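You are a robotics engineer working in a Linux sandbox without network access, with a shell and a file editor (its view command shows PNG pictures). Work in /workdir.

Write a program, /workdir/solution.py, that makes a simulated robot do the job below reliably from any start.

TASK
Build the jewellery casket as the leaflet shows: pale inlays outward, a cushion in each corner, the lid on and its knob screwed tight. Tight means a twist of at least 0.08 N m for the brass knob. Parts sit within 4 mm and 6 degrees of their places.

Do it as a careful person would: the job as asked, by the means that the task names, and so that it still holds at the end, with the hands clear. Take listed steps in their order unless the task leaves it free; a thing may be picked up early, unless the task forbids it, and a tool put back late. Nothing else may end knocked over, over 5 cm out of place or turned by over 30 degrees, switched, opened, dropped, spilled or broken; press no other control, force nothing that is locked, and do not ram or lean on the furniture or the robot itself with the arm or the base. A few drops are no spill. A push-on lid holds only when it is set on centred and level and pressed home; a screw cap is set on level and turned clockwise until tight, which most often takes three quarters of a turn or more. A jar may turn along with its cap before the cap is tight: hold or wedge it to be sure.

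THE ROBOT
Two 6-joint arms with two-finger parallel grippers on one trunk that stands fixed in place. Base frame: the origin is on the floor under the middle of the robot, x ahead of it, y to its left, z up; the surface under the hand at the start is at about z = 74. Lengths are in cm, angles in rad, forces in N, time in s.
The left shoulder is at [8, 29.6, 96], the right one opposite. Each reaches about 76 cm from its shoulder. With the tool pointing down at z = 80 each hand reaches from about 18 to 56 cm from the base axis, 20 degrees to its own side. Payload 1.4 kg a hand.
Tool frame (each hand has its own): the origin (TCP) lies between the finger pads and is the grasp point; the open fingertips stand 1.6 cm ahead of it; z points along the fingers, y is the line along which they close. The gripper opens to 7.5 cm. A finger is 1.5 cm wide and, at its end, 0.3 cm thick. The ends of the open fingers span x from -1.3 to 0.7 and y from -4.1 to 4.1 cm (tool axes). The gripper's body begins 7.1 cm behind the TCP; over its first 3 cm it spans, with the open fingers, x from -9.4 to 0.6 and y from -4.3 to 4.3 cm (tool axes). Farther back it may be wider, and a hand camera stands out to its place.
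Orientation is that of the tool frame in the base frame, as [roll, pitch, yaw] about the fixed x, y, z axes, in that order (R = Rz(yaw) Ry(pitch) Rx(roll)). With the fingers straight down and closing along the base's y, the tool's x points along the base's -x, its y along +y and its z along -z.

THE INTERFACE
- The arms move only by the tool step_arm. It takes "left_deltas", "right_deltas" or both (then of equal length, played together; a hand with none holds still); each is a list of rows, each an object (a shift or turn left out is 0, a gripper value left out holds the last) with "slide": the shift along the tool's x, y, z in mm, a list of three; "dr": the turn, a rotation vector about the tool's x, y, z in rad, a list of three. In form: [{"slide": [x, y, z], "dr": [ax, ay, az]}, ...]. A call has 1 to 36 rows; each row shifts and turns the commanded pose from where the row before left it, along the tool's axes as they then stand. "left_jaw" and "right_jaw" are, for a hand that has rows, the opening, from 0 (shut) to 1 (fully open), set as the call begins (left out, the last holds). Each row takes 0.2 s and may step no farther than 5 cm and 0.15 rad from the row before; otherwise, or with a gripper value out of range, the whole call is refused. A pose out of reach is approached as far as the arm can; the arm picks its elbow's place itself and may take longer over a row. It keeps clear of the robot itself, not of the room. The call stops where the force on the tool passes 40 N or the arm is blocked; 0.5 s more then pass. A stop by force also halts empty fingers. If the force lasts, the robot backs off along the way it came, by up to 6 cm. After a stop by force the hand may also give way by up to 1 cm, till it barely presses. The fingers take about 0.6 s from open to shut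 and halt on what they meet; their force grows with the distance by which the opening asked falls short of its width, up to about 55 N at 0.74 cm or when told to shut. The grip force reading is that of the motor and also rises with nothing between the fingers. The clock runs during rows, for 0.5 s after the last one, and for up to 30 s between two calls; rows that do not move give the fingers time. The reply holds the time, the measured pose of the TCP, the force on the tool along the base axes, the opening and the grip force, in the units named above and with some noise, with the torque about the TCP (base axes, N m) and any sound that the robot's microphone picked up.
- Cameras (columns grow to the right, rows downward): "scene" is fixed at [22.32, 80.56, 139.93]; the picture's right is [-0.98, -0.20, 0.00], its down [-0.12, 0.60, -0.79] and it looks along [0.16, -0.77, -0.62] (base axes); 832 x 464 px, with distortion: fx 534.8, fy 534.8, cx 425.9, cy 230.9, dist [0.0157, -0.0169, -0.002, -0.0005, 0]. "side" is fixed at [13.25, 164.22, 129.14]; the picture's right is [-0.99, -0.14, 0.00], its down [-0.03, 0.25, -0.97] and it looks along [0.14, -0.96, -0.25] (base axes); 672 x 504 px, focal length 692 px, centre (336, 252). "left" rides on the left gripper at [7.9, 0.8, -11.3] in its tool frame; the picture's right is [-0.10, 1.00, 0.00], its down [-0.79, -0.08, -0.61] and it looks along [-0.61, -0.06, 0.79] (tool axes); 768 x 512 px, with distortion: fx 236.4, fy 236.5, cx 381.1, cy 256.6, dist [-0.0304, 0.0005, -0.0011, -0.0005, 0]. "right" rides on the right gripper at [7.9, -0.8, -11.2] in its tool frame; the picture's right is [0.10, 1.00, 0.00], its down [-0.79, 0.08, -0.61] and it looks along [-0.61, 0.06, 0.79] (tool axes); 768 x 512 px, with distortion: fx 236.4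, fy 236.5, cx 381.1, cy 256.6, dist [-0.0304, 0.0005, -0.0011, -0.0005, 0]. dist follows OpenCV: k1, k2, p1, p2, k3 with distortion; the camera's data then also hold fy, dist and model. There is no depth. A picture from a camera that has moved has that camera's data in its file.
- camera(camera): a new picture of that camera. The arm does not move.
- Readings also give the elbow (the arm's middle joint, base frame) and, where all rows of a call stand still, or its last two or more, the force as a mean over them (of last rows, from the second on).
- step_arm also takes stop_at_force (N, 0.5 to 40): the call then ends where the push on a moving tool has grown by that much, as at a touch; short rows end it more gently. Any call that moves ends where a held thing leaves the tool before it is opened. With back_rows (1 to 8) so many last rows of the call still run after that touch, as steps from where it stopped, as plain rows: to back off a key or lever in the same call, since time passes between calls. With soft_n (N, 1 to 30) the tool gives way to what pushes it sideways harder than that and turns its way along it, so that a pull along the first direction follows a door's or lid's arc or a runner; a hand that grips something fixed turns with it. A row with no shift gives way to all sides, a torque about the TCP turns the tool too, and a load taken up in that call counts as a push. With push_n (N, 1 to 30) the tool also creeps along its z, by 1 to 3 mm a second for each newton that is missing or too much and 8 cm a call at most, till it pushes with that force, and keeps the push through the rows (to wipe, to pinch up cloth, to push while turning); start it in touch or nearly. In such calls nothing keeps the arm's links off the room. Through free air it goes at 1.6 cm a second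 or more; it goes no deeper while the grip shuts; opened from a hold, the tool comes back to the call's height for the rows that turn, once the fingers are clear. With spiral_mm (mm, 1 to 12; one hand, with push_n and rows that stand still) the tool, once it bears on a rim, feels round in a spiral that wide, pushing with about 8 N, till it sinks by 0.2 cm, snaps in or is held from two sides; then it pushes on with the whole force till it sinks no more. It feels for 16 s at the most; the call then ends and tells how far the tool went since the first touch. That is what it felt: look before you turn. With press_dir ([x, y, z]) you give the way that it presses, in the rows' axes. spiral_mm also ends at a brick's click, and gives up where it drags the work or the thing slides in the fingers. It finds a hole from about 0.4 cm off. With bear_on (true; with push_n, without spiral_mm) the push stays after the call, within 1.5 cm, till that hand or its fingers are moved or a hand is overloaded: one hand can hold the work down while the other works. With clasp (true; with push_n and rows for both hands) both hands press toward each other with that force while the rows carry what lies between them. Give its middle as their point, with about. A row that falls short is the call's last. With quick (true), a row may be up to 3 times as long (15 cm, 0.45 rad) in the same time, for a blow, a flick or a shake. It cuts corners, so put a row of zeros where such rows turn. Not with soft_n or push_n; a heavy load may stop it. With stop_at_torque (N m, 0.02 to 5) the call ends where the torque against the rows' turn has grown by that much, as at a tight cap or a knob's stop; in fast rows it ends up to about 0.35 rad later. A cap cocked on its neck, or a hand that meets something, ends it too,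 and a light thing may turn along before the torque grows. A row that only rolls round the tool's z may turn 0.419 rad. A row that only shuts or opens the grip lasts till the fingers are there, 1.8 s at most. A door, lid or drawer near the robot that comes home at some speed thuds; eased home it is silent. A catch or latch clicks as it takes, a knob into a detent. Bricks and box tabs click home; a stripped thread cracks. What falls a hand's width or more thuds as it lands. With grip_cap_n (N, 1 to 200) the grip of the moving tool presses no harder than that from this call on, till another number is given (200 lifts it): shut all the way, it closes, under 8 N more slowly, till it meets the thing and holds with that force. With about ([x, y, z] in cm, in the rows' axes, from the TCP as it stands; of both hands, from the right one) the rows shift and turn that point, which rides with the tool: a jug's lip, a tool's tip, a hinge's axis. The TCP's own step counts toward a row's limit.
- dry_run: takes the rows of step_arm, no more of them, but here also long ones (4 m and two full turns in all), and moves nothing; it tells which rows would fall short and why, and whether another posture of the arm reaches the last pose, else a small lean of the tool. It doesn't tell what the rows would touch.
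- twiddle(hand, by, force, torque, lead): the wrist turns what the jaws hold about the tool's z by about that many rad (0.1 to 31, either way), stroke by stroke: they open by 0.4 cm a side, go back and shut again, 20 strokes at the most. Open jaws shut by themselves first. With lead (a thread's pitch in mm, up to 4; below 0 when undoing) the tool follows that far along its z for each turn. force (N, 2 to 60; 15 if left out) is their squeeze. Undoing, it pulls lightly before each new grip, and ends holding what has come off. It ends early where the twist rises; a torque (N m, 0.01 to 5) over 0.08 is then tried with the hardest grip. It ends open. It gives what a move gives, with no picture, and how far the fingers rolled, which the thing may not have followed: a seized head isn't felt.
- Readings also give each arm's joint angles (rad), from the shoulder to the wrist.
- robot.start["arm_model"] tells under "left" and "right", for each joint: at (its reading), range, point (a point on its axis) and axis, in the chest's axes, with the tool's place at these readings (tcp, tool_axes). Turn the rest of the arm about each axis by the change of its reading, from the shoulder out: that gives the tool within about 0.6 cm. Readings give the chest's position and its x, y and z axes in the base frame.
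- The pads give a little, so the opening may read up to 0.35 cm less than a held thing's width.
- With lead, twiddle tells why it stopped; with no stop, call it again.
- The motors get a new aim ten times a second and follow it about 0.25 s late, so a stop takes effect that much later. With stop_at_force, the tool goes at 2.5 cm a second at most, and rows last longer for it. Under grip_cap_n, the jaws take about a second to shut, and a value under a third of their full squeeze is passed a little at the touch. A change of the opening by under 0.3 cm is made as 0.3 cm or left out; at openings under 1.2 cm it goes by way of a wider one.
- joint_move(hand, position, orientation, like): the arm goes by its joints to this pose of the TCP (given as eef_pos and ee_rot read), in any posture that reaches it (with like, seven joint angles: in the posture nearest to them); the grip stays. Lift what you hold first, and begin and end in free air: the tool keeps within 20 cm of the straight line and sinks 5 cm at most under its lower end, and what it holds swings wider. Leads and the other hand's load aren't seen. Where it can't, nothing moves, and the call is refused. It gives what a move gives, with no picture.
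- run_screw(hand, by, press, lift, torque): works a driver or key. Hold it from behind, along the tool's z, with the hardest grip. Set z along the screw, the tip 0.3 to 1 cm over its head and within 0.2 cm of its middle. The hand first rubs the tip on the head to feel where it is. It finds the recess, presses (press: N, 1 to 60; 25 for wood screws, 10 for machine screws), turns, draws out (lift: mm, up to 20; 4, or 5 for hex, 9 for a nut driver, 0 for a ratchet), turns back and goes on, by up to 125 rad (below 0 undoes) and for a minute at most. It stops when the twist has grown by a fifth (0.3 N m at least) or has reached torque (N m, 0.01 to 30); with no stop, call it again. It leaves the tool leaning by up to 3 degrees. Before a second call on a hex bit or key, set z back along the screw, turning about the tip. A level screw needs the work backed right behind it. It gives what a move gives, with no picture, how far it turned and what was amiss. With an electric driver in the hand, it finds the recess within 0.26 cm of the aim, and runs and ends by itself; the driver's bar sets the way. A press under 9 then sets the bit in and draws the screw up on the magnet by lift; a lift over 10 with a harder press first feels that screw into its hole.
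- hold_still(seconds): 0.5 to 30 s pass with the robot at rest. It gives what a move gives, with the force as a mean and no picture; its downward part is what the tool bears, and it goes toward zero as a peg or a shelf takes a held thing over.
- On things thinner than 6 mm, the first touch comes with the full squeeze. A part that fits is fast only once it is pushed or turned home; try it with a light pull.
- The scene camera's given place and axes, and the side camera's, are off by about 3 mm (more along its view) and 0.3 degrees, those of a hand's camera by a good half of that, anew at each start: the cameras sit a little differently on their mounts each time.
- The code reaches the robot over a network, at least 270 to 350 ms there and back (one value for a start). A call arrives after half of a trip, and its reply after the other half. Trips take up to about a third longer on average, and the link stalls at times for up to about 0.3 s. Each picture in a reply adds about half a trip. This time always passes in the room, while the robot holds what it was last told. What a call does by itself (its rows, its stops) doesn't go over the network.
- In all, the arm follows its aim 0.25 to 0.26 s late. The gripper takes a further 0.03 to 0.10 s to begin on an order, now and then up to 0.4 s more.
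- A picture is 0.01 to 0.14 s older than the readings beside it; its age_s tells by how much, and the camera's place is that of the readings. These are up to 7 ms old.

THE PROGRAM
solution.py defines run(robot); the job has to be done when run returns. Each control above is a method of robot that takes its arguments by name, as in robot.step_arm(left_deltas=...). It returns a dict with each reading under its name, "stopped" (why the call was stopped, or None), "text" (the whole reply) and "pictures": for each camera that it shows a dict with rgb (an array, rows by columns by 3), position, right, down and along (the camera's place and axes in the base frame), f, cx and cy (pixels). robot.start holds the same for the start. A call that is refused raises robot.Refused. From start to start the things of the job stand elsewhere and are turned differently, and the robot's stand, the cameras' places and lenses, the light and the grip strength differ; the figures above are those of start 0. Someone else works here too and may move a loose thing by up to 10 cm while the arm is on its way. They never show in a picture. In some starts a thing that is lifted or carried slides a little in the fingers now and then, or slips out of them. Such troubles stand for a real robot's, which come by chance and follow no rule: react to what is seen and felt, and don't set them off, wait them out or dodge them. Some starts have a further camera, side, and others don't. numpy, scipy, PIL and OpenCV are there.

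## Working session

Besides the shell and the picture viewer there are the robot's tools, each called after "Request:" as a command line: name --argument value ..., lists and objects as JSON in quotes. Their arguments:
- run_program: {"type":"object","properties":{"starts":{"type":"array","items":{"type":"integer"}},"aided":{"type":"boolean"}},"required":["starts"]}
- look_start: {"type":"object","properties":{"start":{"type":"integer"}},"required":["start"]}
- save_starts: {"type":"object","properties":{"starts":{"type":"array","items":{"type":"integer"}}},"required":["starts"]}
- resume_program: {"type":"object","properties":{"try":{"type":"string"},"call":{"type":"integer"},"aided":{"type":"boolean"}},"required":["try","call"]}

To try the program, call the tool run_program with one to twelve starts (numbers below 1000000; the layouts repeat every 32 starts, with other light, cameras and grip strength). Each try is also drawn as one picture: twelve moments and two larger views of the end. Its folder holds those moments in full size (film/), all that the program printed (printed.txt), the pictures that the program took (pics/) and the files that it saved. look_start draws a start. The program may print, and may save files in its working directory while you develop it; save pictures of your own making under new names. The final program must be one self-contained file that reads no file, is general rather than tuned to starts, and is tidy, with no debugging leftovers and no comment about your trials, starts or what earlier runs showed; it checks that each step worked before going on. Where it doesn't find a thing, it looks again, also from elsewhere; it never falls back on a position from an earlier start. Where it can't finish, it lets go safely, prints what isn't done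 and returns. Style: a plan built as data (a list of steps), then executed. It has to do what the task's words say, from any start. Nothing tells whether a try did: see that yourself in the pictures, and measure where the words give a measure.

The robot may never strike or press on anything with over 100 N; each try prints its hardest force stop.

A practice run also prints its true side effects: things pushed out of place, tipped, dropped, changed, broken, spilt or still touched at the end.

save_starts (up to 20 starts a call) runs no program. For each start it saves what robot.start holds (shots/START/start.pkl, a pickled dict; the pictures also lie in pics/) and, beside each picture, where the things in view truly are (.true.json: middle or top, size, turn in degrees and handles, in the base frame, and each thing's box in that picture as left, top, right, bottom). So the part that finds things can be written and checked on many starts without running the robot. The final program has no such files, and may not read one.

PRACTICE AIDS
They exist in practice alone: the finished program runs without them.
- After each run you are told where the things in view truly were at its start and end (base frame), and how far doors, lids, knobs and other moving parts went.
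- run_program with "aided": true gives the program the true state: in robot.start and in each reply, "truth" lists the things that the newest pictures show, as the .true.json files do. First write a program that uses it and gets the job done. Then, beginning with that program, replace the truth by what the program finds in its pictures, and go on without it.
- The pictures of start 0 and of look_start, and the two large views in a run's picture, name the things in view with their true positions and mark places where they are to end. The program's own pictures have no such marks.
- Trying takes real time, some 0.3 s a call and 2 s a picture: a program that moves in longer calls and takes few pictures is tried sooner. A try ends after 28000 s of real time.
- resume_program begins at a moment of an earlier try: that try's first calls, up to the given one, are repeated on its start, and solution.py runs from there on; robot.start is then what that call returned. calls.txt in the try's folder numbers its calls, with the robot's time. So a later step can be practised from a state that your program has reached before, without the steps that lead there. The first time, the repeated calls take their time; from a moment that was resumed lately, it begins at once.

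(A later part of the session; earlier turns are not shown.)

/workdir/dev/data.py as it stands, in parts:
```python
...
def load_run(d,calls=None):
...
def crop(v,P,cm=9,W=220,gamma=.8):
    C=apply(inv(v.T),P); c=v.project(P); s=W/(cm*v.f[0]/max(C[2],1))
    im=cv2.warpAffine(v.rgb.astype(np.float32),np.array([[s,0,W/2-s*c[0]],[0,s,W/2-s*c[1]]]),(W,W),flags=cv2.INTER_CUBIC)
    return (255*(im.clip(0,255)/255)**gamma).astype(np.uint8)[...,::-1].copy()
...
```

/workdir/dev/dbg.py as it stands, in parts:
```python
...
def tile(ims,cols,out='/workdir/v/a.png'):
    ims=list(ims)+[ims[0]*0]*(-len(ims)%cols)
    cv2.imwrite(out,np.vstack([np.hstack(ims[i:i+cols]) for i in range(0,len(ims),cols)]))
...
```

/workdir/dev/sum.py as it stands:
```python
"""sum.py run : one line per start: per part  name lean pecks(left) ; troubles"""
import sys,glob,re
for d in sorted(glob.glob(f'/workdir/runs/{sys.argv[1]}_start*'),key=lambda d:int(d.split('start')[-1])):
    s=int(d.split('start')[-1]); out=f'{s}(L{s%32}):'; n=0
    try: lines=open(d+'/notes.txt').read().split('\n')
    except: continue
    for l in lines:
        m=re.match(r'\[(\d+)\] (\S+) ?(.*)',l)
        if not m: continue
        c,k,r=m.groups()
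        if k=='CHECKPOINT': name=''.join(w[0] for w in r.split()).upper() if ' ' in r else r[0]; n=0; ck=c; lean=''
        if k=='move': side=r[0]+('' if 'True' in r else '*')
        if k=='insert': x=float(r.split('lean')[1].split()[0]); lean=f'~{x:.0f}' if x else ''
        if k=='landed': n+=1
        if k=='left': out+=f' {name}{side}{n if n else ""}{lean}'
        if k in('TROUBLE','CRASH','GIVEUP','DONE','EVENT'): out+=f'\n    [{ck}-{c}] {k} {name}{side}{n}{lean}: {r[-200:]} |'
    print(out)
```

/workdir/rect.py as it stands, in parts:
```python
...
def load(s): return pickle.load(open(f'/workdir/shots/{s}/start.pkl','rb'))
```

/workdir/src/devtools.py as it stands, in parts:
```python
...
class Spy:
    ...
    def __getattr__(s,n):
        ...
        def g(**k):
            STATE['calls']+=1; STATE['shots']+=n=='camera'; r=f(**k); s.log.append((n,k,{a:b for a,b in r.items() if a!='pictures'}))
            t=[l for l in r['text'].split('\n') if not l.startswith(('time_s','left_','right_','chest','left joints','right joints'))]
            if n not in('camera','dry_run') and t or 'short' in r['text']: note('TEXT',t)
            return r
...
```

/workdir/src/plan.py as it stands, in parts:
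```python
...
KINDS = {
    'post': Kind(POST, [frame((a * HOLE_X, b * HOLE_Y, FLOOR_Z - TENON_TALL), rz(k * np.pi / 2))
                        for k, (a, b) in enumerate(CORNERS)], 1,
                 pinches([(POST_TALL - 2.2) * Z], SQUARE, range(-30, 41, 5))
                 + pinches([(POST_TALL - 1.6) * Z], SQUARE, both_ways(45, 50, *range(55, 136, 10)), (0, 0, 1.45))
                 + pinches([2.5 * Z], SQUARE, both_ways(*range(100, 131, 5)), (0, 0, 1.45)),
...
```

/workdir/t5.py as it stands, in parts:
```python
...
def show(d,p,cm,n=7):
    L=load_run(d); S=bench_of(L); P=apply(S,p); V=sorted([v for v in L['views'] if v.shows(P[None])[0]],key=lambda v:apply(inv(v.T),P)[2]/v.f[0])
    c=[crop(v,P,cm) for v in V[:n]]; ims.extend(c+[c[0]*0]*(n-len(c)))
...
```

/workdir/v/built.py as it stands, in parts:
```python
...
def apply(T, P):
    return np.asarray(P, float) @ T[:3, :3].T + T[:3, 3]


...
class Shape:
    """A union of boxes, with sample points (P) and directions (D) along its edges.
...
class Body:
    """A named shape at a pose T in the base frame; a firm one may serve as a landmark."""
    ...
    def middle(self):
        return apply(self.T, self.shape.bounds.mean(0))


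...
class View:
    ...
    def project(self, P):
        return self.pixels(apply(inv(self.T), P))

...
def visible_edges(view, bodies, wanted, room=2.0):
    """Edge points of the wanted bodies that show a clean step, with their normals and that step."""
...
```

```bash
cd /workdir/dev; python sum.py 031 | cut -c1-260
```

```text
2016(L0):
    [32-33] TROUBLE pl0: the left arm would not be let there |
    [34-42] TROUBLE pl0: the post lies otherwise than it seemed |
    [44-49] TROUBLE pl0: the post lies otherwise than it seemed |
    [50-51] TROUBLE pl0: the left arm would not be let there |
    [52-72] EVENT pl0: slid 7.999 47 6.241 [-0.01  0.79 -0.97  0.06  0.01  0.01] | pl7
    [129-132] TROUBLE pr0: the right arm would not be let there |
    [133-134] TROUBLE pr0: the right arm would not be let there |
    [135-137] TROUBLE pl0: the left arm would not be let there |
    [138-143] TROUBLE pl0: the post lies otherwise than it seemed | pl24 pl30
    [805-812] TROUBLE pr0: the post lies otherwise than it seemed |
    [814-833] EVENT pr0: slid -12.167 33 8.221 [  1.53  -0.44 -12.68   0.14  -0.24   0.37] |
    [814-837] EVENT pr0: slid -6.466 40 5.725 [  0.03   0.05 -12.2   -0.06  -0.02   0.  ] | pr1
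    [851-1406] TROUBLE LPl40: the long panel does not go in | LPl40
    [1435-1439] TROUBLE LPl0: the long panel is not where it was seen |
    [1440-1520] EVENT LPl4: slid 9.599 109 7.439 [ 0.14 -1.08 -0.96 -0.01 -0.04 -0.06] |
    [1440-1537] TROUBLE LPl6: the long panel does not go in | LPl6 LPl1
    [1590-1619] TROUBLE LPl0: no long panel is found that a hand can bring to its place |
    [1620-1649] TROUBLE LPl0: no long panel is found that a hand can bring to its place |
    [1650-1679] TROUBLE LPl0: no long panel is found that a hand can bring to its place |
    [1650-1679] GIVEUP LPl0: no long panel is found that a hand can bring to its place |
2017(L1): pr1 pl1
    [115-124] TROUBLE pr0: the post lies otherwise than it seemed |
    [125-129] TROUBLE pr0: the post lies otherwise than it seemed |
    [130-136] TROUBLE pr0: the post lies otherwise than it seemed |
    [137-141] TROUBLE pr0: the post lies otherwise than it seemed | pr2 pr2 cr* LPl1 LPl1 SPl1 SPl1 LDl1 CDl1 CDl1
    [570-591] EVENT cl0: slid 2.597 42 7.684 [ 0.14  0.79 -2.71 -0.04 -0.01 -0.01] | cl
    [600-623] EVENT cr0: slid 6.453 52 5.116 [-0.01  0.01 -6.67 -0.01  0.02 -0.01] | cr cr
    [666-688] EVENT cr0: slid 7.339 57 5.7 [-0.32 -0.02 -0.72 -0.01 -0.15  0.02] | cr
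    [666-706] TROUBLE cr0: the cushion has not gone all the way down |
    [707-736] TROUBLE cr0: no cushion is found that a hand can bring to its place |
    [737-766] TROUBLE cr0: no cushion is found that a hand can bring to its place |
    [767-796] TROUBLE cr0: no cushion is found that a hand can bring to its place |
    [797-826] TROUBLE cr0: no cushion is found that a hand can bring to its place |
    [797-826] GIVEUP cr0: no cushion is found that a hand can bring to its place |
2018(L2):
    [32-39] TROUBLE pl0: the post lies otherwise than it seemed |
    [40-47] TROUBLE pr0: the post lies otherwise than it seemed |
    [48-57] TROUBLE pl0: the post lies otherwise than it seemed |
    [58-65] TROUBLE pr0: the post lies otherwise than it seemed |
    [66-75] TROUBLE pl0: the post lies otherwise than it seemed |
    [76-83] TROUBLE pr0: the post lies otherwise than it seemed |
    [84-93] TROUBLE pl0: the post lies otherwise than it seemed |
    [94-101] TROUBLE pr0: the post lies otherwise than it seemed |
    [102-111] TROUBLE pl0: the post lies otherwise than it seemed |
    [112-119] TROUBLE pr0: the post lies otherwise than it seemed |
    [120-129] TROUBLE pl0: the post lies otherwise than it seemed |
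    [130-137] TROUBLE pr0: the post lies otherwise than it seemed |
    [138-147] TROUBLE pl0: the post lies otherwise than it seemed |
    [148-155] TROUBLE pr0: the post lies otherwise than it seemed |
    [156-165] TROUBLE pl0: the post lies otherwise than it seemed |
    [166-173] TROUBLE pr0: the post lies otherwise than it seemed | cr* cr* cr*
    [326-347] EVENT pl0: slid 5.706 27 3.622 [-0.04 -0.44 -0.84 -0.18  0.01  0.01] | pl2
    [375-380] TROUBLE pl*0: the post lies otherwise than it seemed |
    [381-388] TROUBLE pl*0: the post lies otherwise than it seemed |
    [390-394] TROUBLE pl*0: the post lies otherwise than it seemed | pl* pr* pr2 pl2
    [562-585] EVENT pl0: slid 5.284 27 4.609 [-0.01 -0.12 -1.83 -0.06 -0.01  0.02] | pl1 LPl2
    [654-669] EVENT LPl0: slid 4.737 54 9.052 [ 0.25 -0.34 -4.21 -0.04  0.26 -0.41] | LPl2
    [704-788] TROUBLE SPl6: the short panel does not go in | SPl6 SPl1 SPl1 LDl1 CDl1 CDl1 cl cr
    [1055-1071] TROUBLE cl0: the fingers did not close on the cushion |
    [1073-1077] TROUBLE cl0: the cushion lies otherwise than it seemed |
    [1078-1098] EVENT cl0: slid 5.321 40 5.616 [-0.08  0.52 -3.19 -0.09  0.01  0.01] | cl
    [1106-1128] EVENT cr0: slid -2.525 55 6.086 [ -0.02  -0.84 -10.68   0.04  -0.01   0.  ] | cr lr2
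    [1386-1412] DONE ml0:  |
2020(L4): pl20 pl*
    [270-277] TROUBLE pr0: the post is not where it was seen | pr*
    [339-344] TROUBLE pr*0: the post lies otherwise than it seemed | pr1
    [382-408] EVENT pl0: slid -1.662 26 4.092 [ 0.09 -0.96 -2.25  0.01 -0.04 -0.01] |
    [382-896] TROUBLE pl40: the post does not go in | pl40
    [912-1465] TROUBLE pl40: the post does not go in | pl40 cr* kl*
    [1607-1617] TROUBLE pr*0: the post lies otherwise than it seemed | pr*
    [1650-1654] TROUBLE pl*0: the left arm would not be let there |
    [1655-1661] TROUBLE pl*0: the left arm would not be let there |
    [1663-1671] TROUBLE pl*0: the post lies otherwise than it seemed |
    [1673-1674] TROUBLE pl*0: the left arm would not be let there |
    [1675-1676] TROUBLE pl*0: the left arm would not be let there |
    [1677-1681] TROUBLE pl*0: the post lies otherwise than it seemed |
    [1682-1689] TROUBLE pl*0: the post lies otherwise than it seemed |
    [1691-1695] TROUBLE pl*0: the post lies otherwise than it seemed |
    [1696-1697] TROUBLE pl*0: the left arm would not be let there |
    [1698-1703] TROUBLE pl*0: the post lies otherwise than it seemed |
    [1705-1713] TROUBLE pl*0: the post lies otherwise than it seemed |
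    [1715-1719] TROUBLE pl*0: the post lies otherwise than it seemed |
    [1720-1727] TROUBLE pl*0: the post lies otherwise than it seemed |
    [1729-1733] TROUBLE pl*0: the post lies otherwise than it seemed |
    [1734-1739] TROUBLE pl*0: the post lies otherwise than it seemed | pl* pl*
    [1802-1807] TROUBLE pl0: the post lies otherwise than it seemed | pl1
    [1850-1853] TROUBLE pr0: the right arm would not be let there |
    [1854-1855] TROUBLE pr0: the right arm would not be let there |
    [1856-1858] TROUBLE pl*0: the left arm would not be let there |
    [1859-1861] TROUBLE pr*0: the right arm would not be let there |
    [1862-1863] TROUBLE pr*0: the right arm would not be let there |
    [1864-1872] TROUBLE pr*0: the post lies otherwise than it seemed |
    [1874-1875] TROUBLE pr*0: the right arm would not be let there |
    [1876-1877] TROUBLE pr*0: the right arm would not be let there |
    [1878-1885] TROUBLE pl*0: the post lies otherwise than it seemed |
    [1887-1897] TROUBLE pr*0: the post lies otherwise than it seemed |
    [1899-1906] TROUBLE pl*0: the post lies otherwise than it seemed | pr*
    [1908-1941] GIVEUP pr*0: the post takes too many moves |
2022(L6):
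    [31-41] TROUBLE pr*0: the post is not where it was seen | pr*
    [103-110] TROUBLE pl*0: the post lies otherwise than it seemed |
    [111-115] TROUBLE pl*0: the post lies otherwise than it seemed | pl* pr1 pl1 pr2
    [273-295] EVENT pl0: slid 3.945 19 6.854 [ 0.51 -1.45 -3.34 -0.17 -0.12 -0.07] |
    [273-478] TROUBLE pl17: the post does not go in | pl17 pl1 LPl7 LPl15
    [785-805] EVENT SPl0: slid 15.965 75 16.46 [ 1.26  0.   -5.99 -0.04 -0.22  0.14] | SPl1 SPl2 LDl1
    [909-922] TROUBLE CDl0: the left arm was stopped: stopped in row 1 (left hand): the force on the tool passed its limit at 40 N (the readings are from after the stop); the commanded pose is now the measured one | CDl1
    [964-989] EVENT CDl0: slid 11.831 41 8.659 [ 0.11 -0.03 -0.99 -0.01  0.1  -0.01] | CDl5
    [1052-1076] EVENT cr0: slid -6.27 42 6.433 [ 0.07  1.25 -0.67  0.05 -0.01  0.  ] | cr cl
    [1085-1119] TROUBLE cl0: the cushion has not gone all the way down | cr
    [1150-1174] EVENT cl0: slid -6.891 36 3.982 [ -0.22   0.91 -10.4   -0.03   0.01  -0.01] | cl
    [1182-1211] TROUBLE cl0: no cushion is found that a hand can bring to its place |
    [1212-1241] TROUBLE cl0: no cushion is found that a hand can bring to its place |
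    [1242-1271] TROUBLE cl0: no cushion is found that a hand can bring to its place |
    [1272-1301] TROUBLE cl0: no cushion is found that a hand can bring to its place |
    [1272-1301] GIVEUP cl0: no cushion is found that a hand can bring to its place |
2023(L7):
    [32-51] EVENT pr*0: slid 32.015 84 6.047 [ 0.4  -0.19 -0.73  0.03  0.11  0.1 ] | pr*
    [64-77] TROUBLE pl*0: the left arm was stopped: stopped in row 7 (left hand): the force on the tool passed its limit at 40 N (the readings are from after the stop); the commanded pose is now the measured one | pl* pl1 pl1 pl1
    [227-232] TROUBLE pl0: the post is not where it was seen |
    [262-291] TROUBLE pl0: no post is found that a hand can bring to its place |
    [292-297] TROUBLE pl*0: the post lies otherwise than it seemed |
    [298-305] TROUBLE pr0: the post is out of reach that way | pl* pr5
    [414-436] EVENT LPl0: slid 21.442 52 7.083 [-0.09 -0.89 -3.1   0.13 -0.02  0.35] |
    [414-564] TROUBLE LPl10: the long panel does not go in | LPl10 LPl1
    [635-650] EVENT LPl0: slid 33.257 80 8.302 [ 0.09  0.02 -3.72  0.05  0.06  0.08] | LPl2 SPl1
    [724-739] EVENT SPl0: slid 17.511 65 5.773 [-0.55 -0.4  -1.32  0.23  0.25 -0.23] | SPl6 LDl1 CDl2
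    [896-916] EVENT CDl0: slid 10.214 44 3.882 [ 0.78 -0.05 -3.88 -0.03  0.05 -0.06] |
    [896-994] TROUBLE CDl5: the cross divider does not go in | CDl5
    [1008-1027] EVENT CDl0: slid 12.006 49 4.184 [ 1.08 -0.08 -3.98  0.03  0.06  0.05] |
    [1008-1113] EVENT CDl6: slid 15.559 45 4.837 [ 0.87 -0.06 -0.89 -0.02 -0.09  0.04] |
    [1008-1150] TROUBLE CDl9: the cross divider does not go in | CDl9
    [1167-1187] EVENT CDl0: slid 9.189 46 9.518 [-0.94 -0.   -5.09  0.04 -0.02 -0.05] |
    [1167-1223] EVENT CDl3: slid 16.464 50 4.679 [ 1.23 -0.08 -0.75 -0.03 -0.02  0.09] |
    [1167-1241] TROUBLE CDl5: the cross divider does not go in | CDl5
    [1255-1270] EVENT CDl0: slid 12.347 56 5.1 [ 1.02 -0.65 -4.56 -0.02 -0.18 -0.61] |
    [1255-1338] TROUBLE CDl5: the cross divider does not go in | CDl5
    [1353-1372] EVENT CDl0: slid 8.238 47 9.681 [-0.9   0.03 -4.29  0.03  0.04 -0.08] |
    [1353-1375] EVENT CDl0: slid 16.804 49 4.803 [ 0.06  0.   -0.98  0.01 -0.07  0.01] |
    [1353-1423] TROUBLE CDl5: the cross divider does not go in | CDl5
    [1438-1457] EVENT CDl0: slid 7.039 45 10.062 [-0.03 -0.01 -4.15  0.01 -0.04 -0.  ] |
    [1438-1521] TROUBLE CDl5: the cross divider does not go in | CDl5
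    [1535-1554] EVENT CDl0: slid 10.017 48 6.298 [ 1.14 -0.09 -3.98  0.01  0.01  0.05] |
    [1535-1567] EVENT CDl1: slid 14.71 45 4.732 [ 0.16 -0.   -0.94  0.01 -0.1   0.01] |
    [1535-1603] TROUBLE CDl5: the cross divider does not go in | CDl5
    [1617-1636] EVENT CDl0: slid 6.362 46 12.573 [-0.9  -0.04 -4.2   0.03 -0.09 -0.1 ] |
    [1617-1708] TROUBLE CDl5: the cross divider does not go in |
    [1617-1708] GIVEUP CDl5: the cross divider does not go in | CDl5
2025(L9):
    [32-39] TROUBLE pr*0: the post is not where it was seen | pl1
    [140-147] TROUBLE pr*0: the post is not where it was seen |
    [177-184] TROUBLE pr*0: the post lies otherwise than it seemed |
    [185-189] TROUBLE pr*0: the post is not where it was seen |
    [219-226] TROUBLE pr*0: the post is not where it was seen | pr4 pl2
    [349-378] TROUBLE pl0: no post is found that a hand can bring to its place |
    [379-386] TROUBLE pr0: the post lies otherwise than it seemed |
    [387-393] TROUBLE pr0: the post lies otherwise than it seemed |
    [394-398] TROUBLE pr0: the post lies otherwise than it seemed |
    [399-403] TROUBLE pr*0: the post lies otherwise than it seemed |
    [404-408] TROUBLE pr0: the post is not where it was seen |
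    [409-438] TROUBLE pr0: no post is found that a hand can bring to its place | pl* pr*
    [508-513] TROUBLE pr0: the post lies otherwise than it seemed | pr24 LPl2~2 LPl7 SPl1 SPl2 LDl1 CDl1 CDl1 cr cr
    [1235-1254] EVENT cr0: slid 26.874 62 8.052 [-0.37 -0.34 -1.64 -0.07 -0.04  0.09] |
    [1235-1258] EVENT cr0: slid -6.809 39 11.418 [ 0.01 -1.94 -0.9  -0.27 -0.   -0.  ] | cr
    [1235-1267] TROUBLE cr0: the cushion has not gone all the way down | cr
    [1299-1328] TROUBLE cr0: no cushion is found that a hand can bring to its place |
    [1329-1358] TROUBLE cr0: no cushion is found that a hand can bring to its place |
    [1359-1388] TROUBLE cr0: no cushion is found that a hand can bring to its place |
    [1389-1418] TROUBLE cr0: no cushion is found that a hand can bring to its place |
    [1389-1418] GIVEUP cr0: no cushion is found that a hand can bring to its place |
2026(L10): pr1 pr2 pr6 pl3 cr*
    [310-327] EVENT cr*0: slid 18.443 54 9.19 [-0.59 -0.35 -2.06 -0.1  -0.01  0.02] | cr* kr* LPl1 LPl2
    [523-542] EVENT SPl0: slid 26.841 71 5.338 [ 0.68 -0.1  -1.58 -0.04  0.07  0.14] |
    [523-875] TROUBLE SPl40: the short panel does not go in | SPl40 SPl2 SPl1
    [994-1014] EVENT LDl0: slid 13.137 57 7.559 [ 0.02  1.09 -2.    0.01 -0.01  0.04] | LDl6 CDl2 CDl1
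    [1183-1191] TROUBLE cl0: the cushion is out of reach that way | cr
    [1242-1271] EVENT cr0: slid 9.836 66 9.681 [-0.76 -0.31 -1.79 -0.07  0.29  0.  ] | cr cr cr lr1
    [1609-1635] TROUBLE ml0: the left arm was stopped: stopped in row 5 (left hand): the arm was blocked; the commanded pose is now the measured one |
    [1635-1661] TROUBLE ml0: the left arm was stopped: stopped in row 5 (left hand): the arm was blocked; the commanded pose is now the measured one |
    [1661-1698] DONE ml0:  |
2027(L11): pr1 pl2 pr2
    [186-191] TROUBLE pr0: the post lies otherwise than it seemed |
    [192-196] TROUBLE pr*0: the post lies otherwise than it seemed |
    [197-201] TROUBLE pr*0: the post lies otherwise than it seemed |
    [202-217] EVENT pr0: slid 30.486 69 7.643 [ 0.09  0.16 -0.08 -0.05  0.06 -0.14] | pr1 cr*
    [267-275] TROUBLE cr*0: the cushion is not where it was seen | cr* LPl1
    [435-450] EVENT LPl0: slid 23.092 91 9.514 [-0.2  -1.27 -5.08  0.37 -0.06  0.37] |
    [435-508] TROUBLE LPl5: the long panel does not go in | LPl5 LPl1 SPl1 SPl1 LDl1
    [678-701] EVENT CDl0: slid 10.588 42 8.838 [ 0.76 -0.02 -3.96 -0.03  0.1   0.  ] |
    [678-727] EVENT CDl2: slid 15.675 46 5.284 [ 0.88  0.   -0.85 -0.01  0.02  0.01] |
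    [678-768] TROUBLE CDl5: the cross divider does not go in | CDl5
    [785-800] EVENT CDl0: slid 12.756 38 4.881 [-0.24 -0.17 -2.15 -0.07  0.1  -0.14] |
    [785-807] EVENT CDl0: slid 10.168 44 10.34 [ 1.1   0.06 -2.47 -0.03 -0.06  0.03] |
    [785-893] EVENT CDl6: slid 15.074 52 4.23 [-1.04  0.09 -1.23  0.01 -0.05 -0.01] |
    [785-902] TROUBLE CDl7: the cross divider does not go in | CDl7
    [916-935] EVENT CDl0: slid 5.539 43 3.985 [ 0.08 -0.17 -3.21 -0.01 -0.09 -0.06] | CDl2
    [968-984] EVENT CDl0: slid 4.572 37 7.654 [ 0.08 -0.96 -2.46  0.02 -0.03  0.14] | CDl1 cr
    [1042-1065] EVENT cl0: slid 14.659 60 6.486 [ 0.18  0.96 -1.23 -0.01 -0.04 -0.03] | cl
    [1042-1074] TROUBLE cl0: the cushion has not gone all the way down | cr
    [1075-1107] TROUBLE cr0: the cushion has not gone all the way down |
    [1108-1128] EVENT cr0: slid -9.073 61 19.144 [ -0.04  -0.06 -12.25  -0.     0.01   0.01] | cr
    [1139-1168] TROUBLE cr0: no cushion is found that a hand can bring to its place |
    [1169-1198] TROUBLE cr0: no cushion is found that a hand can bring to its place |
    [1199-1228] TROUBLE cr0: no cushion is found that a hand can bring to its place |
    [1199-1228] GIVEUP cr0: no cushion is found that a hand can bring to its place |
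2037(L21): pr2 pl* pr*
    [126-160] TROUBLE pr*0: the post has not gone all the way down |
    [161-168] TROUBLE pl0: the post is not where it was seen |
    [198-205] TROUBLE pr*0: the post lies otherwise than it seemed | pr*
    [235-245] TROUBLE pl0: the post lies otherwise than it seemed |
    [246-329] TROUBLE pl5: the post does not go in | pl5 cl* cr* kr* pr* pl1
    [562-588] EVENT pr0: slid 10.502 37 4.876 [ 0.07 -0.19 -1.85 -0.06  0.    0.02] | pr1
    [610-639] TROUBLE pr0: no post is found that a hand can bring to its place | pr*
    [675-680] TROUBLE pr*0: the post lies otherwise than it seemed | pr*
    [681-714] TROUBLE pr*0: the post has not gone all the way down |
    [715-723] TROUBLE pl0: the post lies otherwise than it seemed |
    [724-729] TROUBLE pl0: the post lies otherwise than it seemed |
    [730-735] TROUBLE pl0: the post lies otherwise than it seemed |
    [736-741] TROUBLE pl0: the post lies otherwise than it seemed |
    [742-747] TROUBLE pl0: the post lies otherwise than it seemed |
    [748-753] TROUBLE pl0: the post lies otherwise than it seemed |
    [754-761] TROUBLE pl0: the post lies otherwise than it seemed |
    [762-767] TROUBLE pl0: the post lies otherwise than it seemed |
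    [768-791] EVENT pl0: slid 15.34 39 3.925 [-0.11  0.02 -1.04 -0.02  0.03 -0.  ] | pl1
    [808-825] EVENT LPl0: slid 15.482 74 15.649 [ 0.01  0.81 -2.09 -0.2   0.06  0.22] | LPl1 LPl1 SPl1
    [931-946] EVENT SPl0: slid 11.773 61 5.054 [-0.37 -0.41 -0.86  0.11  0.14 -0.19] | SPl6
    [1040-1056] EVENT LDl0: slid 17.265 86 6.396 [ 0.15  1.23 -2.51  0.25 -0.1   0.25] | LDl1
    [1080-1101] EVENT CDl0: slid 8.848 47 5.502 [ 1.16 -0.16 -2.17 -0.04  0.02 -0.03] | CDl4
    [1136-1159] EVENT CDl0: slid 16.934 53 4.316 [ 0.09 -0.08 -1.73  0.   -0.01 -0.01] | CDl1
    [1172-1193] EVENT cl0: slid 4.843 68 5.455 [ 0.11  0.48 -3.12 -0.13 -0.02 -0.01] | cl cr
    [1236-1258] EVENT cl0: slid 13.294 74 6.672 [-0.09  0.87 -1.65 -0.04  0.    0.01] | cl cr lr16
    [1658-1684] DONE mr0:  |
2040(L24):
    [32-59] EVENT pr0: slid -1.245 24 5.596 [-0.12  0.69 -3.26 -0.09  0.02 -0.01] | pr1
    [72-75] TROUBLE pl0: the left arm would not be let there |
    [76-78] TROUBLE pr*0: the right arm would not be let there |
    [79-103] EVENT pl0: slid 13.206 34 4.121 [-0.13 -0.02 -1.82  0.01  0.1  -0.  ] | pl1
    [121-122] TROUBLE pl0: the left arm would not be let there | pl1
    [165-168] TROUBLE pr0: the right arm would not be let there |
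    [169-170] TROUBLE pr0: the right arm would not be let there |
    [171-172] TROUBLE pr*0: the right arm would not be let there |
    [173-175] TROUBLE pl*0: the left arm would not be let there |
    [176-177] TROUBLE pl0: the left arm would not be let there |
    [178-179] TROUBLE pl0: the left arm would not be let there |
    [180-182] TROUBLE pr*0: the right arm would not be let there |
    [183-184] TROUBLE pr*0: the right arm would not be let there |
    [185-186] TROUBLE pr*0: the right arm would not be let there |
    [187-188] TROUBLE pr*0: the right arm would not be let there |
    [189-191] TROUBLE pl*0: the left arm would not be let there |
    [257-260] TROUBLE pr0: the right arm would not be let there |
    [261-262] TROUBLE pr0: the right arm would not be let there |
    [263-264] TROUBLE pr0: the right arm would not be let there |
    [265-266] TROUBLE pr*0: the right arm would not be let there |
    [267-268] TROUBLE pr*0: the right arm would not be let there |
    [269-270] TROUBLE pr*0: the right arm would not be let there |
    [271-273] TROUBLE pl*0: the left arm would not be let there |
    [274-275] TROUBLE pl*0: the left arm would not be let there |
    [276-278] TROUBLE pr0: the right arm would not be let there |
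    [279-281] TROUBLE pl*0: the left arm would not be let there |
    [282-283] TROUBLE pl*0: the left arm would not be let there |
    [284-285] TROUBLE pl*0: the left arm would not be let there |
    [286-287] TROUBLE pl*0: the left arm would not be let there |
    [288-290] TROUBLE pr*0: the right arm would not be let there |
    [291-292] TROUBLE pr*0: the right arm would not be let there |
    [293-294] TROUBLE pr*0: the right arm would not be let there |
    [295-296] TROUBLE pr*0: the right arm would not be let there |
    [297-298] TROUBLE pr*0: the right arm would not be let there |
    [299-301] TROUBLE pl*0: the left arm would not be let there |
    [302-303] TROUBLE pl*0: the left arm would not be let there |
    [304-305] TROUBLE pl*0: the left arm would not be let there |
    [306-307] TROUBLE pl*0: the left arm would not be let there |
    [308-309] TROUBLE pl*0: the left arm would not be let there |
    [310-338] TROUBLE pl*0: no post is found that a hand can bring to its place |
    [339-342] TROUBLE pr0: the right arm would not be let there |
    [339-342] GIVEUP pr0: the right arm would not be let there |
    [343-373] TROUBLE mr0: the left arm was stopped: out of reach |
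2043(L27): pl1 pl1 pl1
    [147-176] TROUBLE pl0: no post is found that a hand can bring to its place |
    [177-206] TROUBLE pl0: no post is found that a hand can bring to its place |
    [207-236] TROUBLE pl0: no post is found that a hand can bring to its place |
    [237-266] TROUBLE pl0: no post is found that a hand can bring to its place |
    [237-266] GIVEUP pl0: no post is found that a hand can bring to its place |
```

```bash
cd /workdir/dev; cat nt.sh show.py; V="slipped|follow|look |scene|rebase|jaw|heldpose|leftpose|choose" ./nt.sh 031_start2017 570 707 | cut -c1-200
```

```text
#!/bin/bash
# nt.sh run [from] [to] : notes without the routine lines
awk -v a=${2:-0} -v b=${3:-99999} '{c=$1; gsub(/[][]/,"",c)} /^\[[0-9]+\] /{n=c+0} n>=a && n<=b' /workdir/runs/$1/notes.txt | grep -E '^\[[0-9]+\] ' | grep -vE "${V:-follow|look |candidate|choose|slipped}" | sed -E 's/ +/ /g; s/\[ /[/g; s/ \]/]/g' | cut -c1-${W:-170}
"""show.py run call[:cm] ... : crops about the body noted at these calls, with its fitted edges."""
from data import *
from plan import KINDS
def shown(L,call,cm=9,W=330,which=-1,edges=True):
    c,a,k=[n for n in L['notes'] if n[0]==call and 'pose' in n[2]][which]
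    v=[v for v in L['views'] if v.k['shot']==k['of_shot']][0]; b=Body(k['name'],KINDS[k['name']].shape,k['pose']); P=b.middle()
    im=crop(v,P,cm,W,.6); C=apply(inv(v.T),P); s=W/(cm*v.f[0]/C[2]); c0=v.project(P); im2=im.copy()
    for p in v.project(visible_edges(v,[b,Body('g',Shape([box(300,300,(0,70),TABLE)]),np.eye(4))],[b],.3)[0]): cv2.circle(im2,tuple(np.round(((p-c0)*s+W/2)*16).astype(int)),14,(255,255,0),-1,cv2.LINE_AA,4)
    cv2.putText(im,f'{call} {a[0]}',(3,14),0,.5,(255,255,255)); return im,im2
if __name__=='__main__':
    want=[[float(x) for x in a.split(':')] for a in sys.argv[2:]]; L=load_run(sys.argv[1],lambda c:any(-3<c-w[0]<=0 for w in want))
    ims=[shown(L,int(w[0]),*w[1:2]) for w in want]; out=[]
    for i in range(0,len(ims),4):
        g=ims[i:i+4]; pad=[g[0][0]*0]*(4-len(g))*(len(ims)>4); out+=[x[0] for x in g]+pad+[x[1] for x in g]+pad
    tile(out,min(4,len(ims)))
[570] left cross divider 0.278 26 [0.06 1.13 0. -0.03 0.01 0.02] gain 2.868 [-3.19 1.63 2.37 0.24 0.16 -0.02]
[570] CHECKPOINT cushion
[570] move left [30.8 -14.9 76.5] [48.85 4.86 76.7] True 0.0 tool [0. -10. -93.1]
[575] inspect cushion True 0.422 0 66 [0.08 0.44 1.76 -0.96 -0.34 -1.24]
[578] inspect cushion True 0.424 0 67 [0.17 -0.08 -0.24 -0.33 -0.11 -0.68]
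[580] nudged 1.1 0.7 hover -1.609
[587] held 41.8 76 [-0.57 0.27 0.07 -0.13 -0.04 0.12] gain -1.1 [0.24 -0.51 -0.84]
[591] held 2.597 42 [0.06 0.03 0.03 -0.01 0.02 0.] gain 7.684 [0.14 0.79 -2.71]
[591] EVENT slid 2.597 42 7.684 [0.14 0.79 -2.71 -0.04 -0.01 -0.01]
[593] nudged 3.6 0.3 hover 2.738
[600] left cushion 0.317 50 [-0.08 -1.46 0.02 0.01 -0. -0.09] gain -5.246 [-1.18 3.8 8.4 -0.28 0.04 -0.21]
[600] CHECKPOINT cushion
[600] move right [35.72 -26.12 76.51] [48.29 -5.46 76.7] True 0.0 tool [0. -10. 86.9]
[607] inspect cushion True 0.425 0 68 [-0.65 -1.15 1.19 -2.17 3.63 1.55]
[610] inspect cushion True 0.424 0 67 [-0.24 -0.6 0.16 -1.09 1.01 -1.95]
[612] nudged 1.7 0.4 hover 1.184
[619] held 35.75 65 [0.02 -0.5 0.29 0.21 0.01 -0.15] gain -1.65 [0.51 0.15 -0.89]
[623] held 6.453 52 [-0.05 -0.23 -0.05 0.04 -0.01 -0.04] gain 5.116 [-0.01 0.01 -6.67]
[623] EVENT slid 6.453 52 5.116 [-0.01 0.01 -6.67 -0.01 0.02 -0.01]
[626] nudged ^ 2.6 0.0 hover 4.743
[632] left cushion 0.195 57 [-0.01 0.02 -0. -0. 0. -0.] gain 16.304 [1.52 1.33 7.27 0.07 -0.01 0.01]
[632] CHECKPOINT cushion
[632] move right [32.37 -34.28 76.51] [43.55 5.15 76.7] True 0.0 tool [0. -10. -3.1]
[637] inspect cushion True 0.422 0 66 [0.13 -1.64 1.45 -4.38 0.57 -1.62]
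[640] inspect cushion True 0.424 0 67 [-0.39 0.15 -0.42 0.51 -0.14 0.11]
[642] nudged 0.5 hover -0.397
[649] held 39.6 72 [0.08 -0.5 0.14 0.1 0.03 0.07] gain 1.65 [0.27 0.08 -0.71]
[653] held 10.396 36 [0.03 -0.03 0.01 0. 0.01 0.02] gain 1.426 [0.94 0.05 -0.84]
[659] nudged 3.0 ^ 0.9 ^ 1.6 0.5 hover 5.845
[666] left cushion 0.069 40 [-0.13 -2.22 0.01 0.03 -0. 0.03] gain 8.786 [3.19 0.32 6.14 -0.16 0.05 0.25]
[666] CHECKPOINT cushion
[666] move right [25.89 -31.26 76.54] [42.99 -5.18 76.7] True 0.0 tool [0. 0. -3.1]
[671] inspect cushion True 0.412 0 60 [-0.24 -1.27 1.74 0.53 1.79 3.32]
[674] inspect cushion True 0.417 0 63 [-0.11 -1.15 1.15 3.29 -2.05 -0.2]
[676] nudged 0.5 hover 0.182
[684] held 43.45 79 [-0.76 -0.68 0.87 0.23 -0.03 -0.12] gain -0.55 [0.24 0.56 -0.65]
[688] held 7.339 57 [0.02 -0.1 0.11 0.02 0.01 -0.01] gain 5.7 [-0.32 -0.02 -0.72]
[688] EVENT slid 7.339 57 5.7 [-0.32 -0.02 -0.72 -0.01 -0.15 0.02]
[700] nudged 6.5 5.9 5.8 5.6 4.1 2.8 2.9 2.3 2.2 2.0 ^ 1.2 hover 6.089
[706] left cushion -0.013 48 [0.4 -1.04 0.01 0.01 0. -0.04] gain 13.401 [-2.69 2.89 6.02 0.05 0.14 0.09]
[706] TROUBLE the cushion has not gone all the way down
[707] CHECKPOINT cushion
```

```bash
cd /workdir/dev; python - <<'E'
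import pickle
L=pickle.load(open('/workdir/runs/031_start2017/log.pkl','rb'))
print([(c,a[0]) for c,a,k in L['notes'] if 580<c<710 and 'pose' in k])
E
python show.py 031_start2017 587:12 591:12 623:12 688:12 600:16 632:16 666:16 706:16
```

```text
Traceback (most recent call last):
  File "<stdin>", line 2, in <module>
ModuleNotFoundError: No module named 'hand'
```

View /workdir/v/a.png

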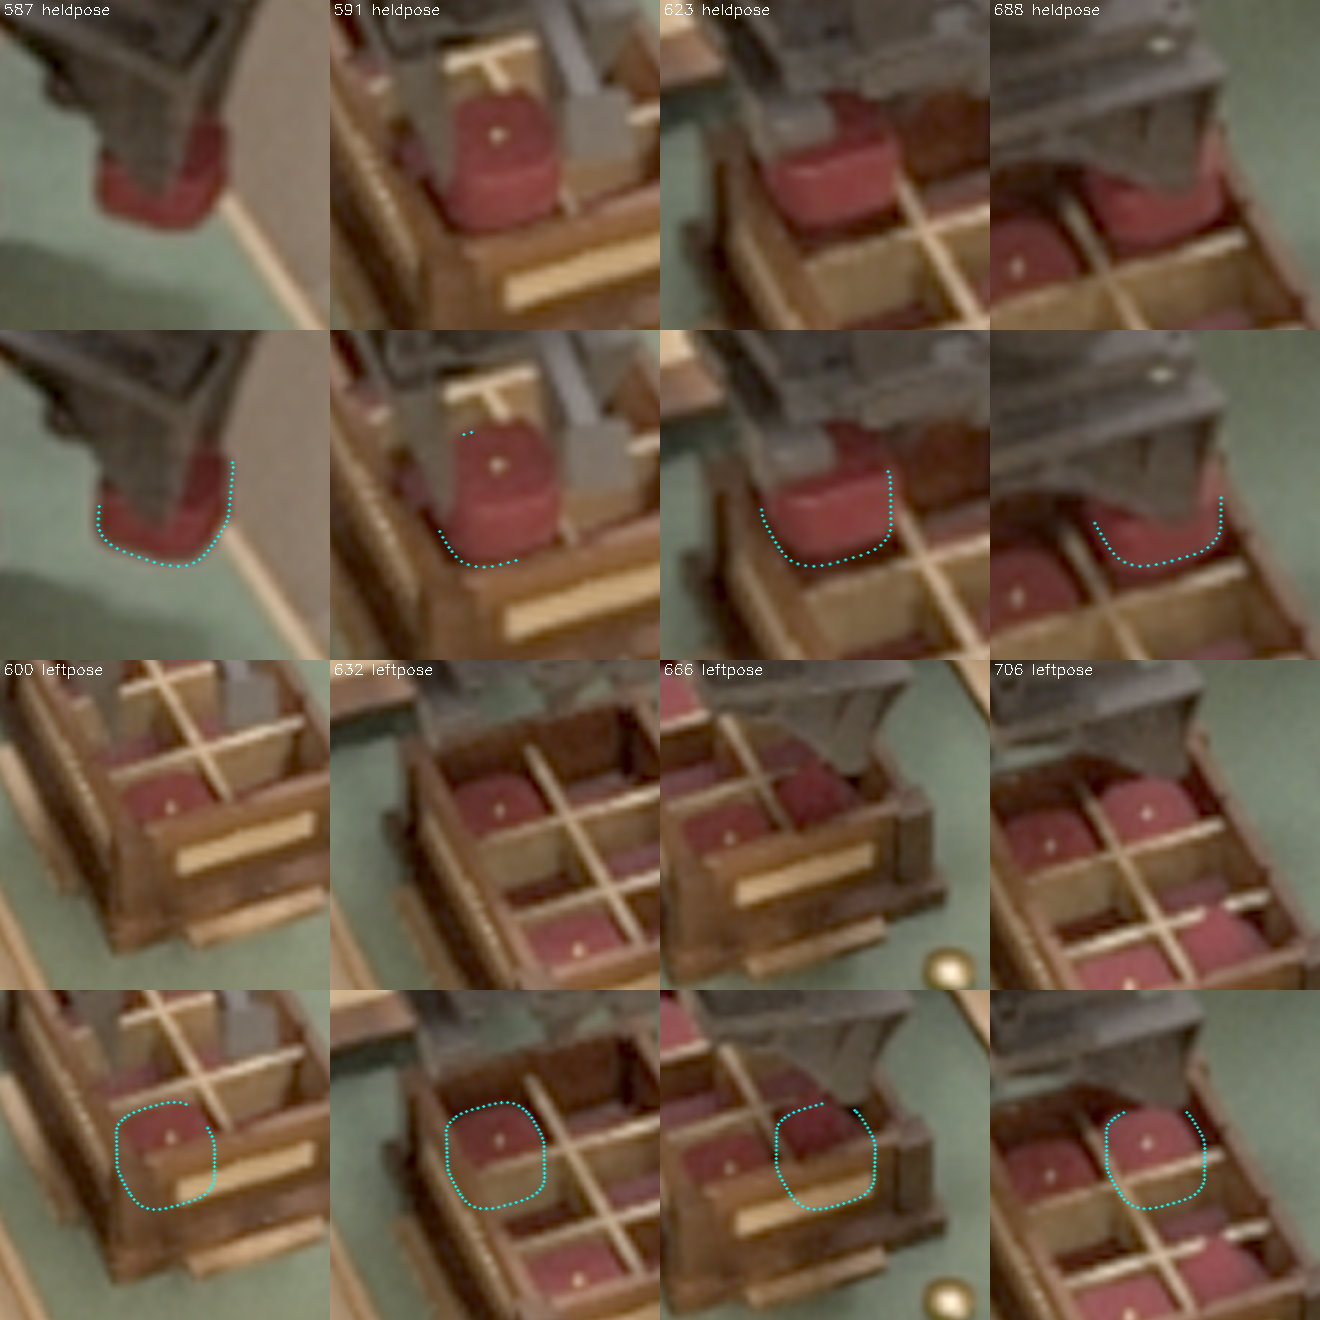

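```bash
cd /workdir/dev; cat > shw.py <<'E'
"""shw.py run call[:cm] ... : like show.py, but the hand camera's picture (top) with fitted edges (below)."""
from data import *
from plan import KINDS
def shown(L,call,cm=9,W=330):
    c,a,k=[n for n in L['notes'] if n[0]==call and 'pose' in n[2]][-1]
    v=[v for v in L['views'] if v.k['shot']<=k['of_shot'] and v.what[0]=='look'][-1]; b=Body(k['name'],KINDS[k['name']].shape,k['pose']); P=b.middle()
    im=crop(v,P,cm,W,.6); C=apply(inv(v.T),P); s=W/(cm*v.f[0]/C[2]); c0=v.project(P); im2=im.copy()
    for p in v.project(visible_edges(v,[b,Body('g',Shape([box(300,300,(0,70),TABLE)]),np.eye(4))],[b],.3)[0]): cv2.circle(im2,tuple(np.round(((p-c0)*s+W/2)*16).astype(int)),14,(255,255,0),-1,cv2.LINE_AA,4)
    cv2.putText(im,f'{call} {a[0]}',(3,14),0,.5,(255,255,255)); return im,im2
if __name__=='__main__':
    want=[[float(x) for x in a.split(':')] for a in sys.argv[2:]]; L=load_run(sys.argv[1],lambda c:any(-3<c-w[0]<=0 for w in want))
    ims=[shown(L,int(w[0]),*w[1:2]) for w in want]; out=[]
    for i in range(0,len(ims),4):
        g=ims[i:i+4]; pad=[g[0][0]*0]*(4-len(g))*(len(ims)>4); out+=[x[0] for x in g]+pad+[x[1] for x in g]+pad
    tile(out,min(4,len(ims)))
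E
V="slipped|follow|look |scene|rebase|jaw|heldpose|leftpose|choose|nudged" ./nt.sh 031_start2023 896 996 | cut -c1-150
```

```text
[896] left cross divider 0.389 59 [0.41 -0.1 0.01 0. -0. -0.37] gain 0.507 [0.01 0.62 2.88 0.85 0.02 -0.5]
[896] CHECKPOINT cross divider
[896] move left [27.77 34.21 76.8] [45.16 7.1 76.7] True 0.0 tool [0. -10. -0.02]
[898] TEXT ['stops so far: 1, the hardest at 40 N']
[900] TEXT ['stops so far: 1, the hardest at 40 N']
[901] inspect cross divider True 0.118 0 26 [0.07 0.04 0. -0. 0.19 -0.04]
[903] TEXT ['stops so far: 1, the hardest at 40 N']
[904] inspect cross divider True 0.182 0 32 [-0.05 0.08 0. -0. -0.07 -0.09]
[905] TEXT ['stops so far: 1, the hardest at 40 N']
[907] TEXT ['stops so far: 1, the hardest at 40 N']
[908] TEXT ['stops so far: 1, the hardest at 40 N']
[910] TEXT ['stops so far: 1, the hardest at 40 N']
[912] held -1.506 35 [-0. 0. -0. -0. -0. -0.] gain -2.712 [-0. -0.99 -0.83]
[914] TEXT ['stops so far: 1, the hardest at 40 N']
[916] held 10.214 44 [-0.15 0.04 0.18 -0.02 -0.08 -0.01] gain 3.882 [0.78 -0.05 -3.88]
[916] EVENT slid 10.214 44 3.882 [0.78 -0.05 -3.88 -0.03 0.05 -0.06]
[916] insert cross divider lean 0.0 q [-0.55 0.65 1.15 1.18 0.08 -0.51]
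[917] TEXT ['stops so far: 1, the hardest at 40 N']
[919] held 14.907 47 [0. 0.1 -0. 0.01 -0.02 0.06] gain 2.903 [0.86 0.12 -0.85]
[919] aim long panel [-0.09 -0.27 -0.33 0.64] -0.477
[920] TEXT ['stops so far: 1, the hardest at 40 N']
[921] TEXT ['stops so far: 1, the hardest at 40 N']
[922] TEXT ['stops so far: 1, the hardest at 40 N']
[923] TEXT ['stops so far: 1, the hardest at 40 N']
[924] TEXT ['stops so far: 1, the hardest at 40 N']
[925] TEXT ['stops so far: 1, the hardest at 40 N']
[926] TEXT ['stops so far: 1, the hardest at 40 N']
[927] TEXT ['stops so far: 1, the hardest at 40 N']
[928] TEXT ['stops so far: 1, the hardest at 40 N']
[929] TEXT ['stops so far: 1, the hardest at 40 N']
[930] landed wish [-0.03 0.02 -0.02] seen [0.4 2.68 -5.3 1.57 -0.54 -0.22] read [0.73 2.15 -5.47]
[931] TEXT ['stops so far: 1, the hardest at 40 N']
[931] sink 3.192 4.581 [8.2 -3. 4.1]
[932] pushed 0.0
[932] sunk 0 45.95 [0.3 1.99 45.95 0.16 0.18 -0.24]
[933] TEXT ['stops so far: 1, the hardest at 40 N']
[934] TEXT ['stops so far: 1, the hardest at 40 N']
[936] held 14.611 46 [-0.01 0.16 0. -0. -0. 0.09] gain -1.06 [0.84 0.04 -0.83]
[936] aim long panel [0. -0.23 -0.3 0.67] -0.472
[937] TEXT ['stops so far: 1, the hardest at 40 N']
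[938] TEXT ['stops so far: 1, the hardest at 40 N']
[939] landed wish [-0.03 0.02 -0.02] seen [0.59 0.53 -5.34 1.15 -0.77 0.05] read [0.55 0.9 -5.5]
[940] TEXT ['stops so far: 1, the hardest at 40 N']
[940] sink 3.169 3.26 [7.2 -5.3 -0.4]
[941] TEXT ['stops so far: 1, the hardest at 40 N']
[941] sink 1.86 1.984 [0.6 0.2 2.4]
[942] TEXT ['stops so far: 1, the hardest at 40 N']
[942] sink 0.584 1.2 [2.4 -1.3 6.]
[943] pushed 0.0
[943] sunk 1 12.505 [-0.23 0.16 12.51 0.04 0.02 0.05]
[945] TEXT ['stops so far: 1, the hardest at 40 N']
[946] TEXT ['stops so far: 1, the hardest at 40 N']
[948] held 14.19 47 [-0.11 0.11 0. -0.04 0. 0.05] gain -0.202 [0.77 0.03 -0.84]
[948] aim long panel [0.06 -0.17 -0.43 0.73] -0.475
[949] TEXT ['stops so far: 1, the hardest at 40 N']
[950] TEXT ['stops so far: 1, the hardest at 40 N']
[951] TEXT ['stops so far: 1, the hardest at 40 N']
[952] TEXT ['stops so far: 1, the hardest at 40 N']
[953] TEXT ['stops so far: 1, the hardest at 40 N']
[954] TEXT ['stops so far: 1, the hardest at 40 N']
[955] landed wish [-0.03 0.02 -0.02] seen [0.36 0.64 -5.64 1.18 -0.75 -0.08] read [0.51 0.91 -5.88]
[956] TEXT ['stops so far: 1, the hardest at 40 N']
[956] sink 3.128 3.262 [7.2 -5. 0.]
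[957] TEXT ['stops so far: 1, the hardest at 40 N']
[957] sink 1.862 1.952 [-0.1 0. 4.2]
[958] TEXT ['stops so far: 1, the hardest at 40 N']
[958] sink 0.552 1.21 [0.1 -1.2 6.7]
[959] pushed 0.0
[959] sunk 2 12.496 [-0.31 -0.15 12.5 0.1 -0.01 -0.06]
[961] TEXT ['stops so far: 1, the hardest at 40 N']
[962] TEXT ['stops so far: 1, the hardest at 40 N']
[964] held 14.102 46 [-0.09 0.09 -0.01 -0.05 -0. 0.05] gain -0.121 [0.78 0.01 -0.85]
[964] aim long panel [0.12 -0.12 -0.46 0.77] -0.469
[965] TEXT ['stops so far: 1, the hardest at 40 N']
[966] TEXT ['stops so far: 1, the hardest at 40 N']
[967] TEXT ['stops so far: 1, the hardest at 40 N']
[968] TEXT ['stops so far: 1, the hardest at 40 N']
[969] TEXT ['stops so far: 1, the hardest at 40 N']
[970] TEXT ['stops so far: 1, the hardest at 40 N']
[971] TEXT ['stops so far: 1, the hardest at 40 N']
[972] TEXT ['stops so far: 1, the hardest at 40 N']
[973] TEXT ['stops so far: 1, the hardest at 40 N']
[974] TEXT ['stops so far: 1, the hardest at 40 N']
[975] TEXT ['stops so far: 1, the hardest at 40 N']
[976] landed wish [-0.13 -0.14 -0.03] seen [-0.25 0.71 -5.69 1.29 -0.58 0.01] read [-0.2 0.63 -5.79]
[977] TEXT ['stops so far: 1, the hardest at 40 N']
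[977] sink 3.141 3.092 [9.7 -5.2 -0.7]
[978] TEXT ['stops so far: 1, the hardest at 40 N']
[978] sink 1.692 1.899 [0.5 -0.2 2.8]
[979] TEXT ['stops so far: 1, the hardest at 40 N']
[979] sink 0.499 1.192 [5.5 -3.9 8.9]
[980] pushed 0.0
[980] sunk 3 12.476 [-0.04 -0.18 12.48 0.12 -0.15 0.04]
[982] TEXT ['stops so far: 1, the hardest at 40 N']
[983] TEXT ['stops so far: 1, the hardest at 40 N']
[985] held 13.662 46 [-0.11 0.05 -0. -0.04 -0.02 0.03] gain 0.52 [0.71 0.02 -0.86]
[985] aim long panel [0.19 -0.1 -0.41 0.78] -0.46
[986] TEXT ['stops so far: 1, the hardest at 40 N']
[987] TEXT ['stops so far: 1, the hardest at 40 N']
[988] landed wish [-0.13 -0.14 -0.03] seen [0.29 0.22 -6.32 1.11 -0.81 -0.07] read [0.32 0.45 -6.27]
[989] TEXT ['stops so far: 1, the hardest at 40 N']
[989] sink 3.082 3.019 [9.3 -6.7 -1.3]
[990] TEXT ['stops so far: 1, the hardest at 40 N']
[990] sink 1.619 1.706 [0.9 -0.9 3.2]
[991] TEXT ['stops so far: 1, the hardest at 40 N']
[991] sink 0.306 1.223 [2.1 -1.2 7.9]
[992] pushed 0.0
[992] sunk 4 12.524 [-0.41 -0.03 12.52 0.21 -0.09 -0.05]
[994] TEXT ['stops so far: 1, the hardest at 40 N']
[994] TROUBLE the cross divider does not go in
[995] TEXT ['stops so far: 1, the hardest at 40 N']
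```

```bash
cd /workdir/dev; sed -i 's/follow|look |candidate|choose|slipped/follow|look |candidate|choose|slipped|TEXT|scene|rebase|pose$/' nt.sh; sed -i "s/if not l.startswith(('time_s',/if not l.startswith(('stops so far','time_s',/" ../src/devtools.py; python shw.py 031_start2023 912:15 916:15 919:15 943:15; cp ../v/a.png ../v/b.png;  python show.py 031_start2023 912:15 916:15 919:15 948:15; python -c "
import cv2,numpy as np
cv2.imwrite('../v/a.png',np.vstack([cv2.imread('../v/b.png'),cv2.imread('../v/a.png')]))"
```

```text
(no output)
```

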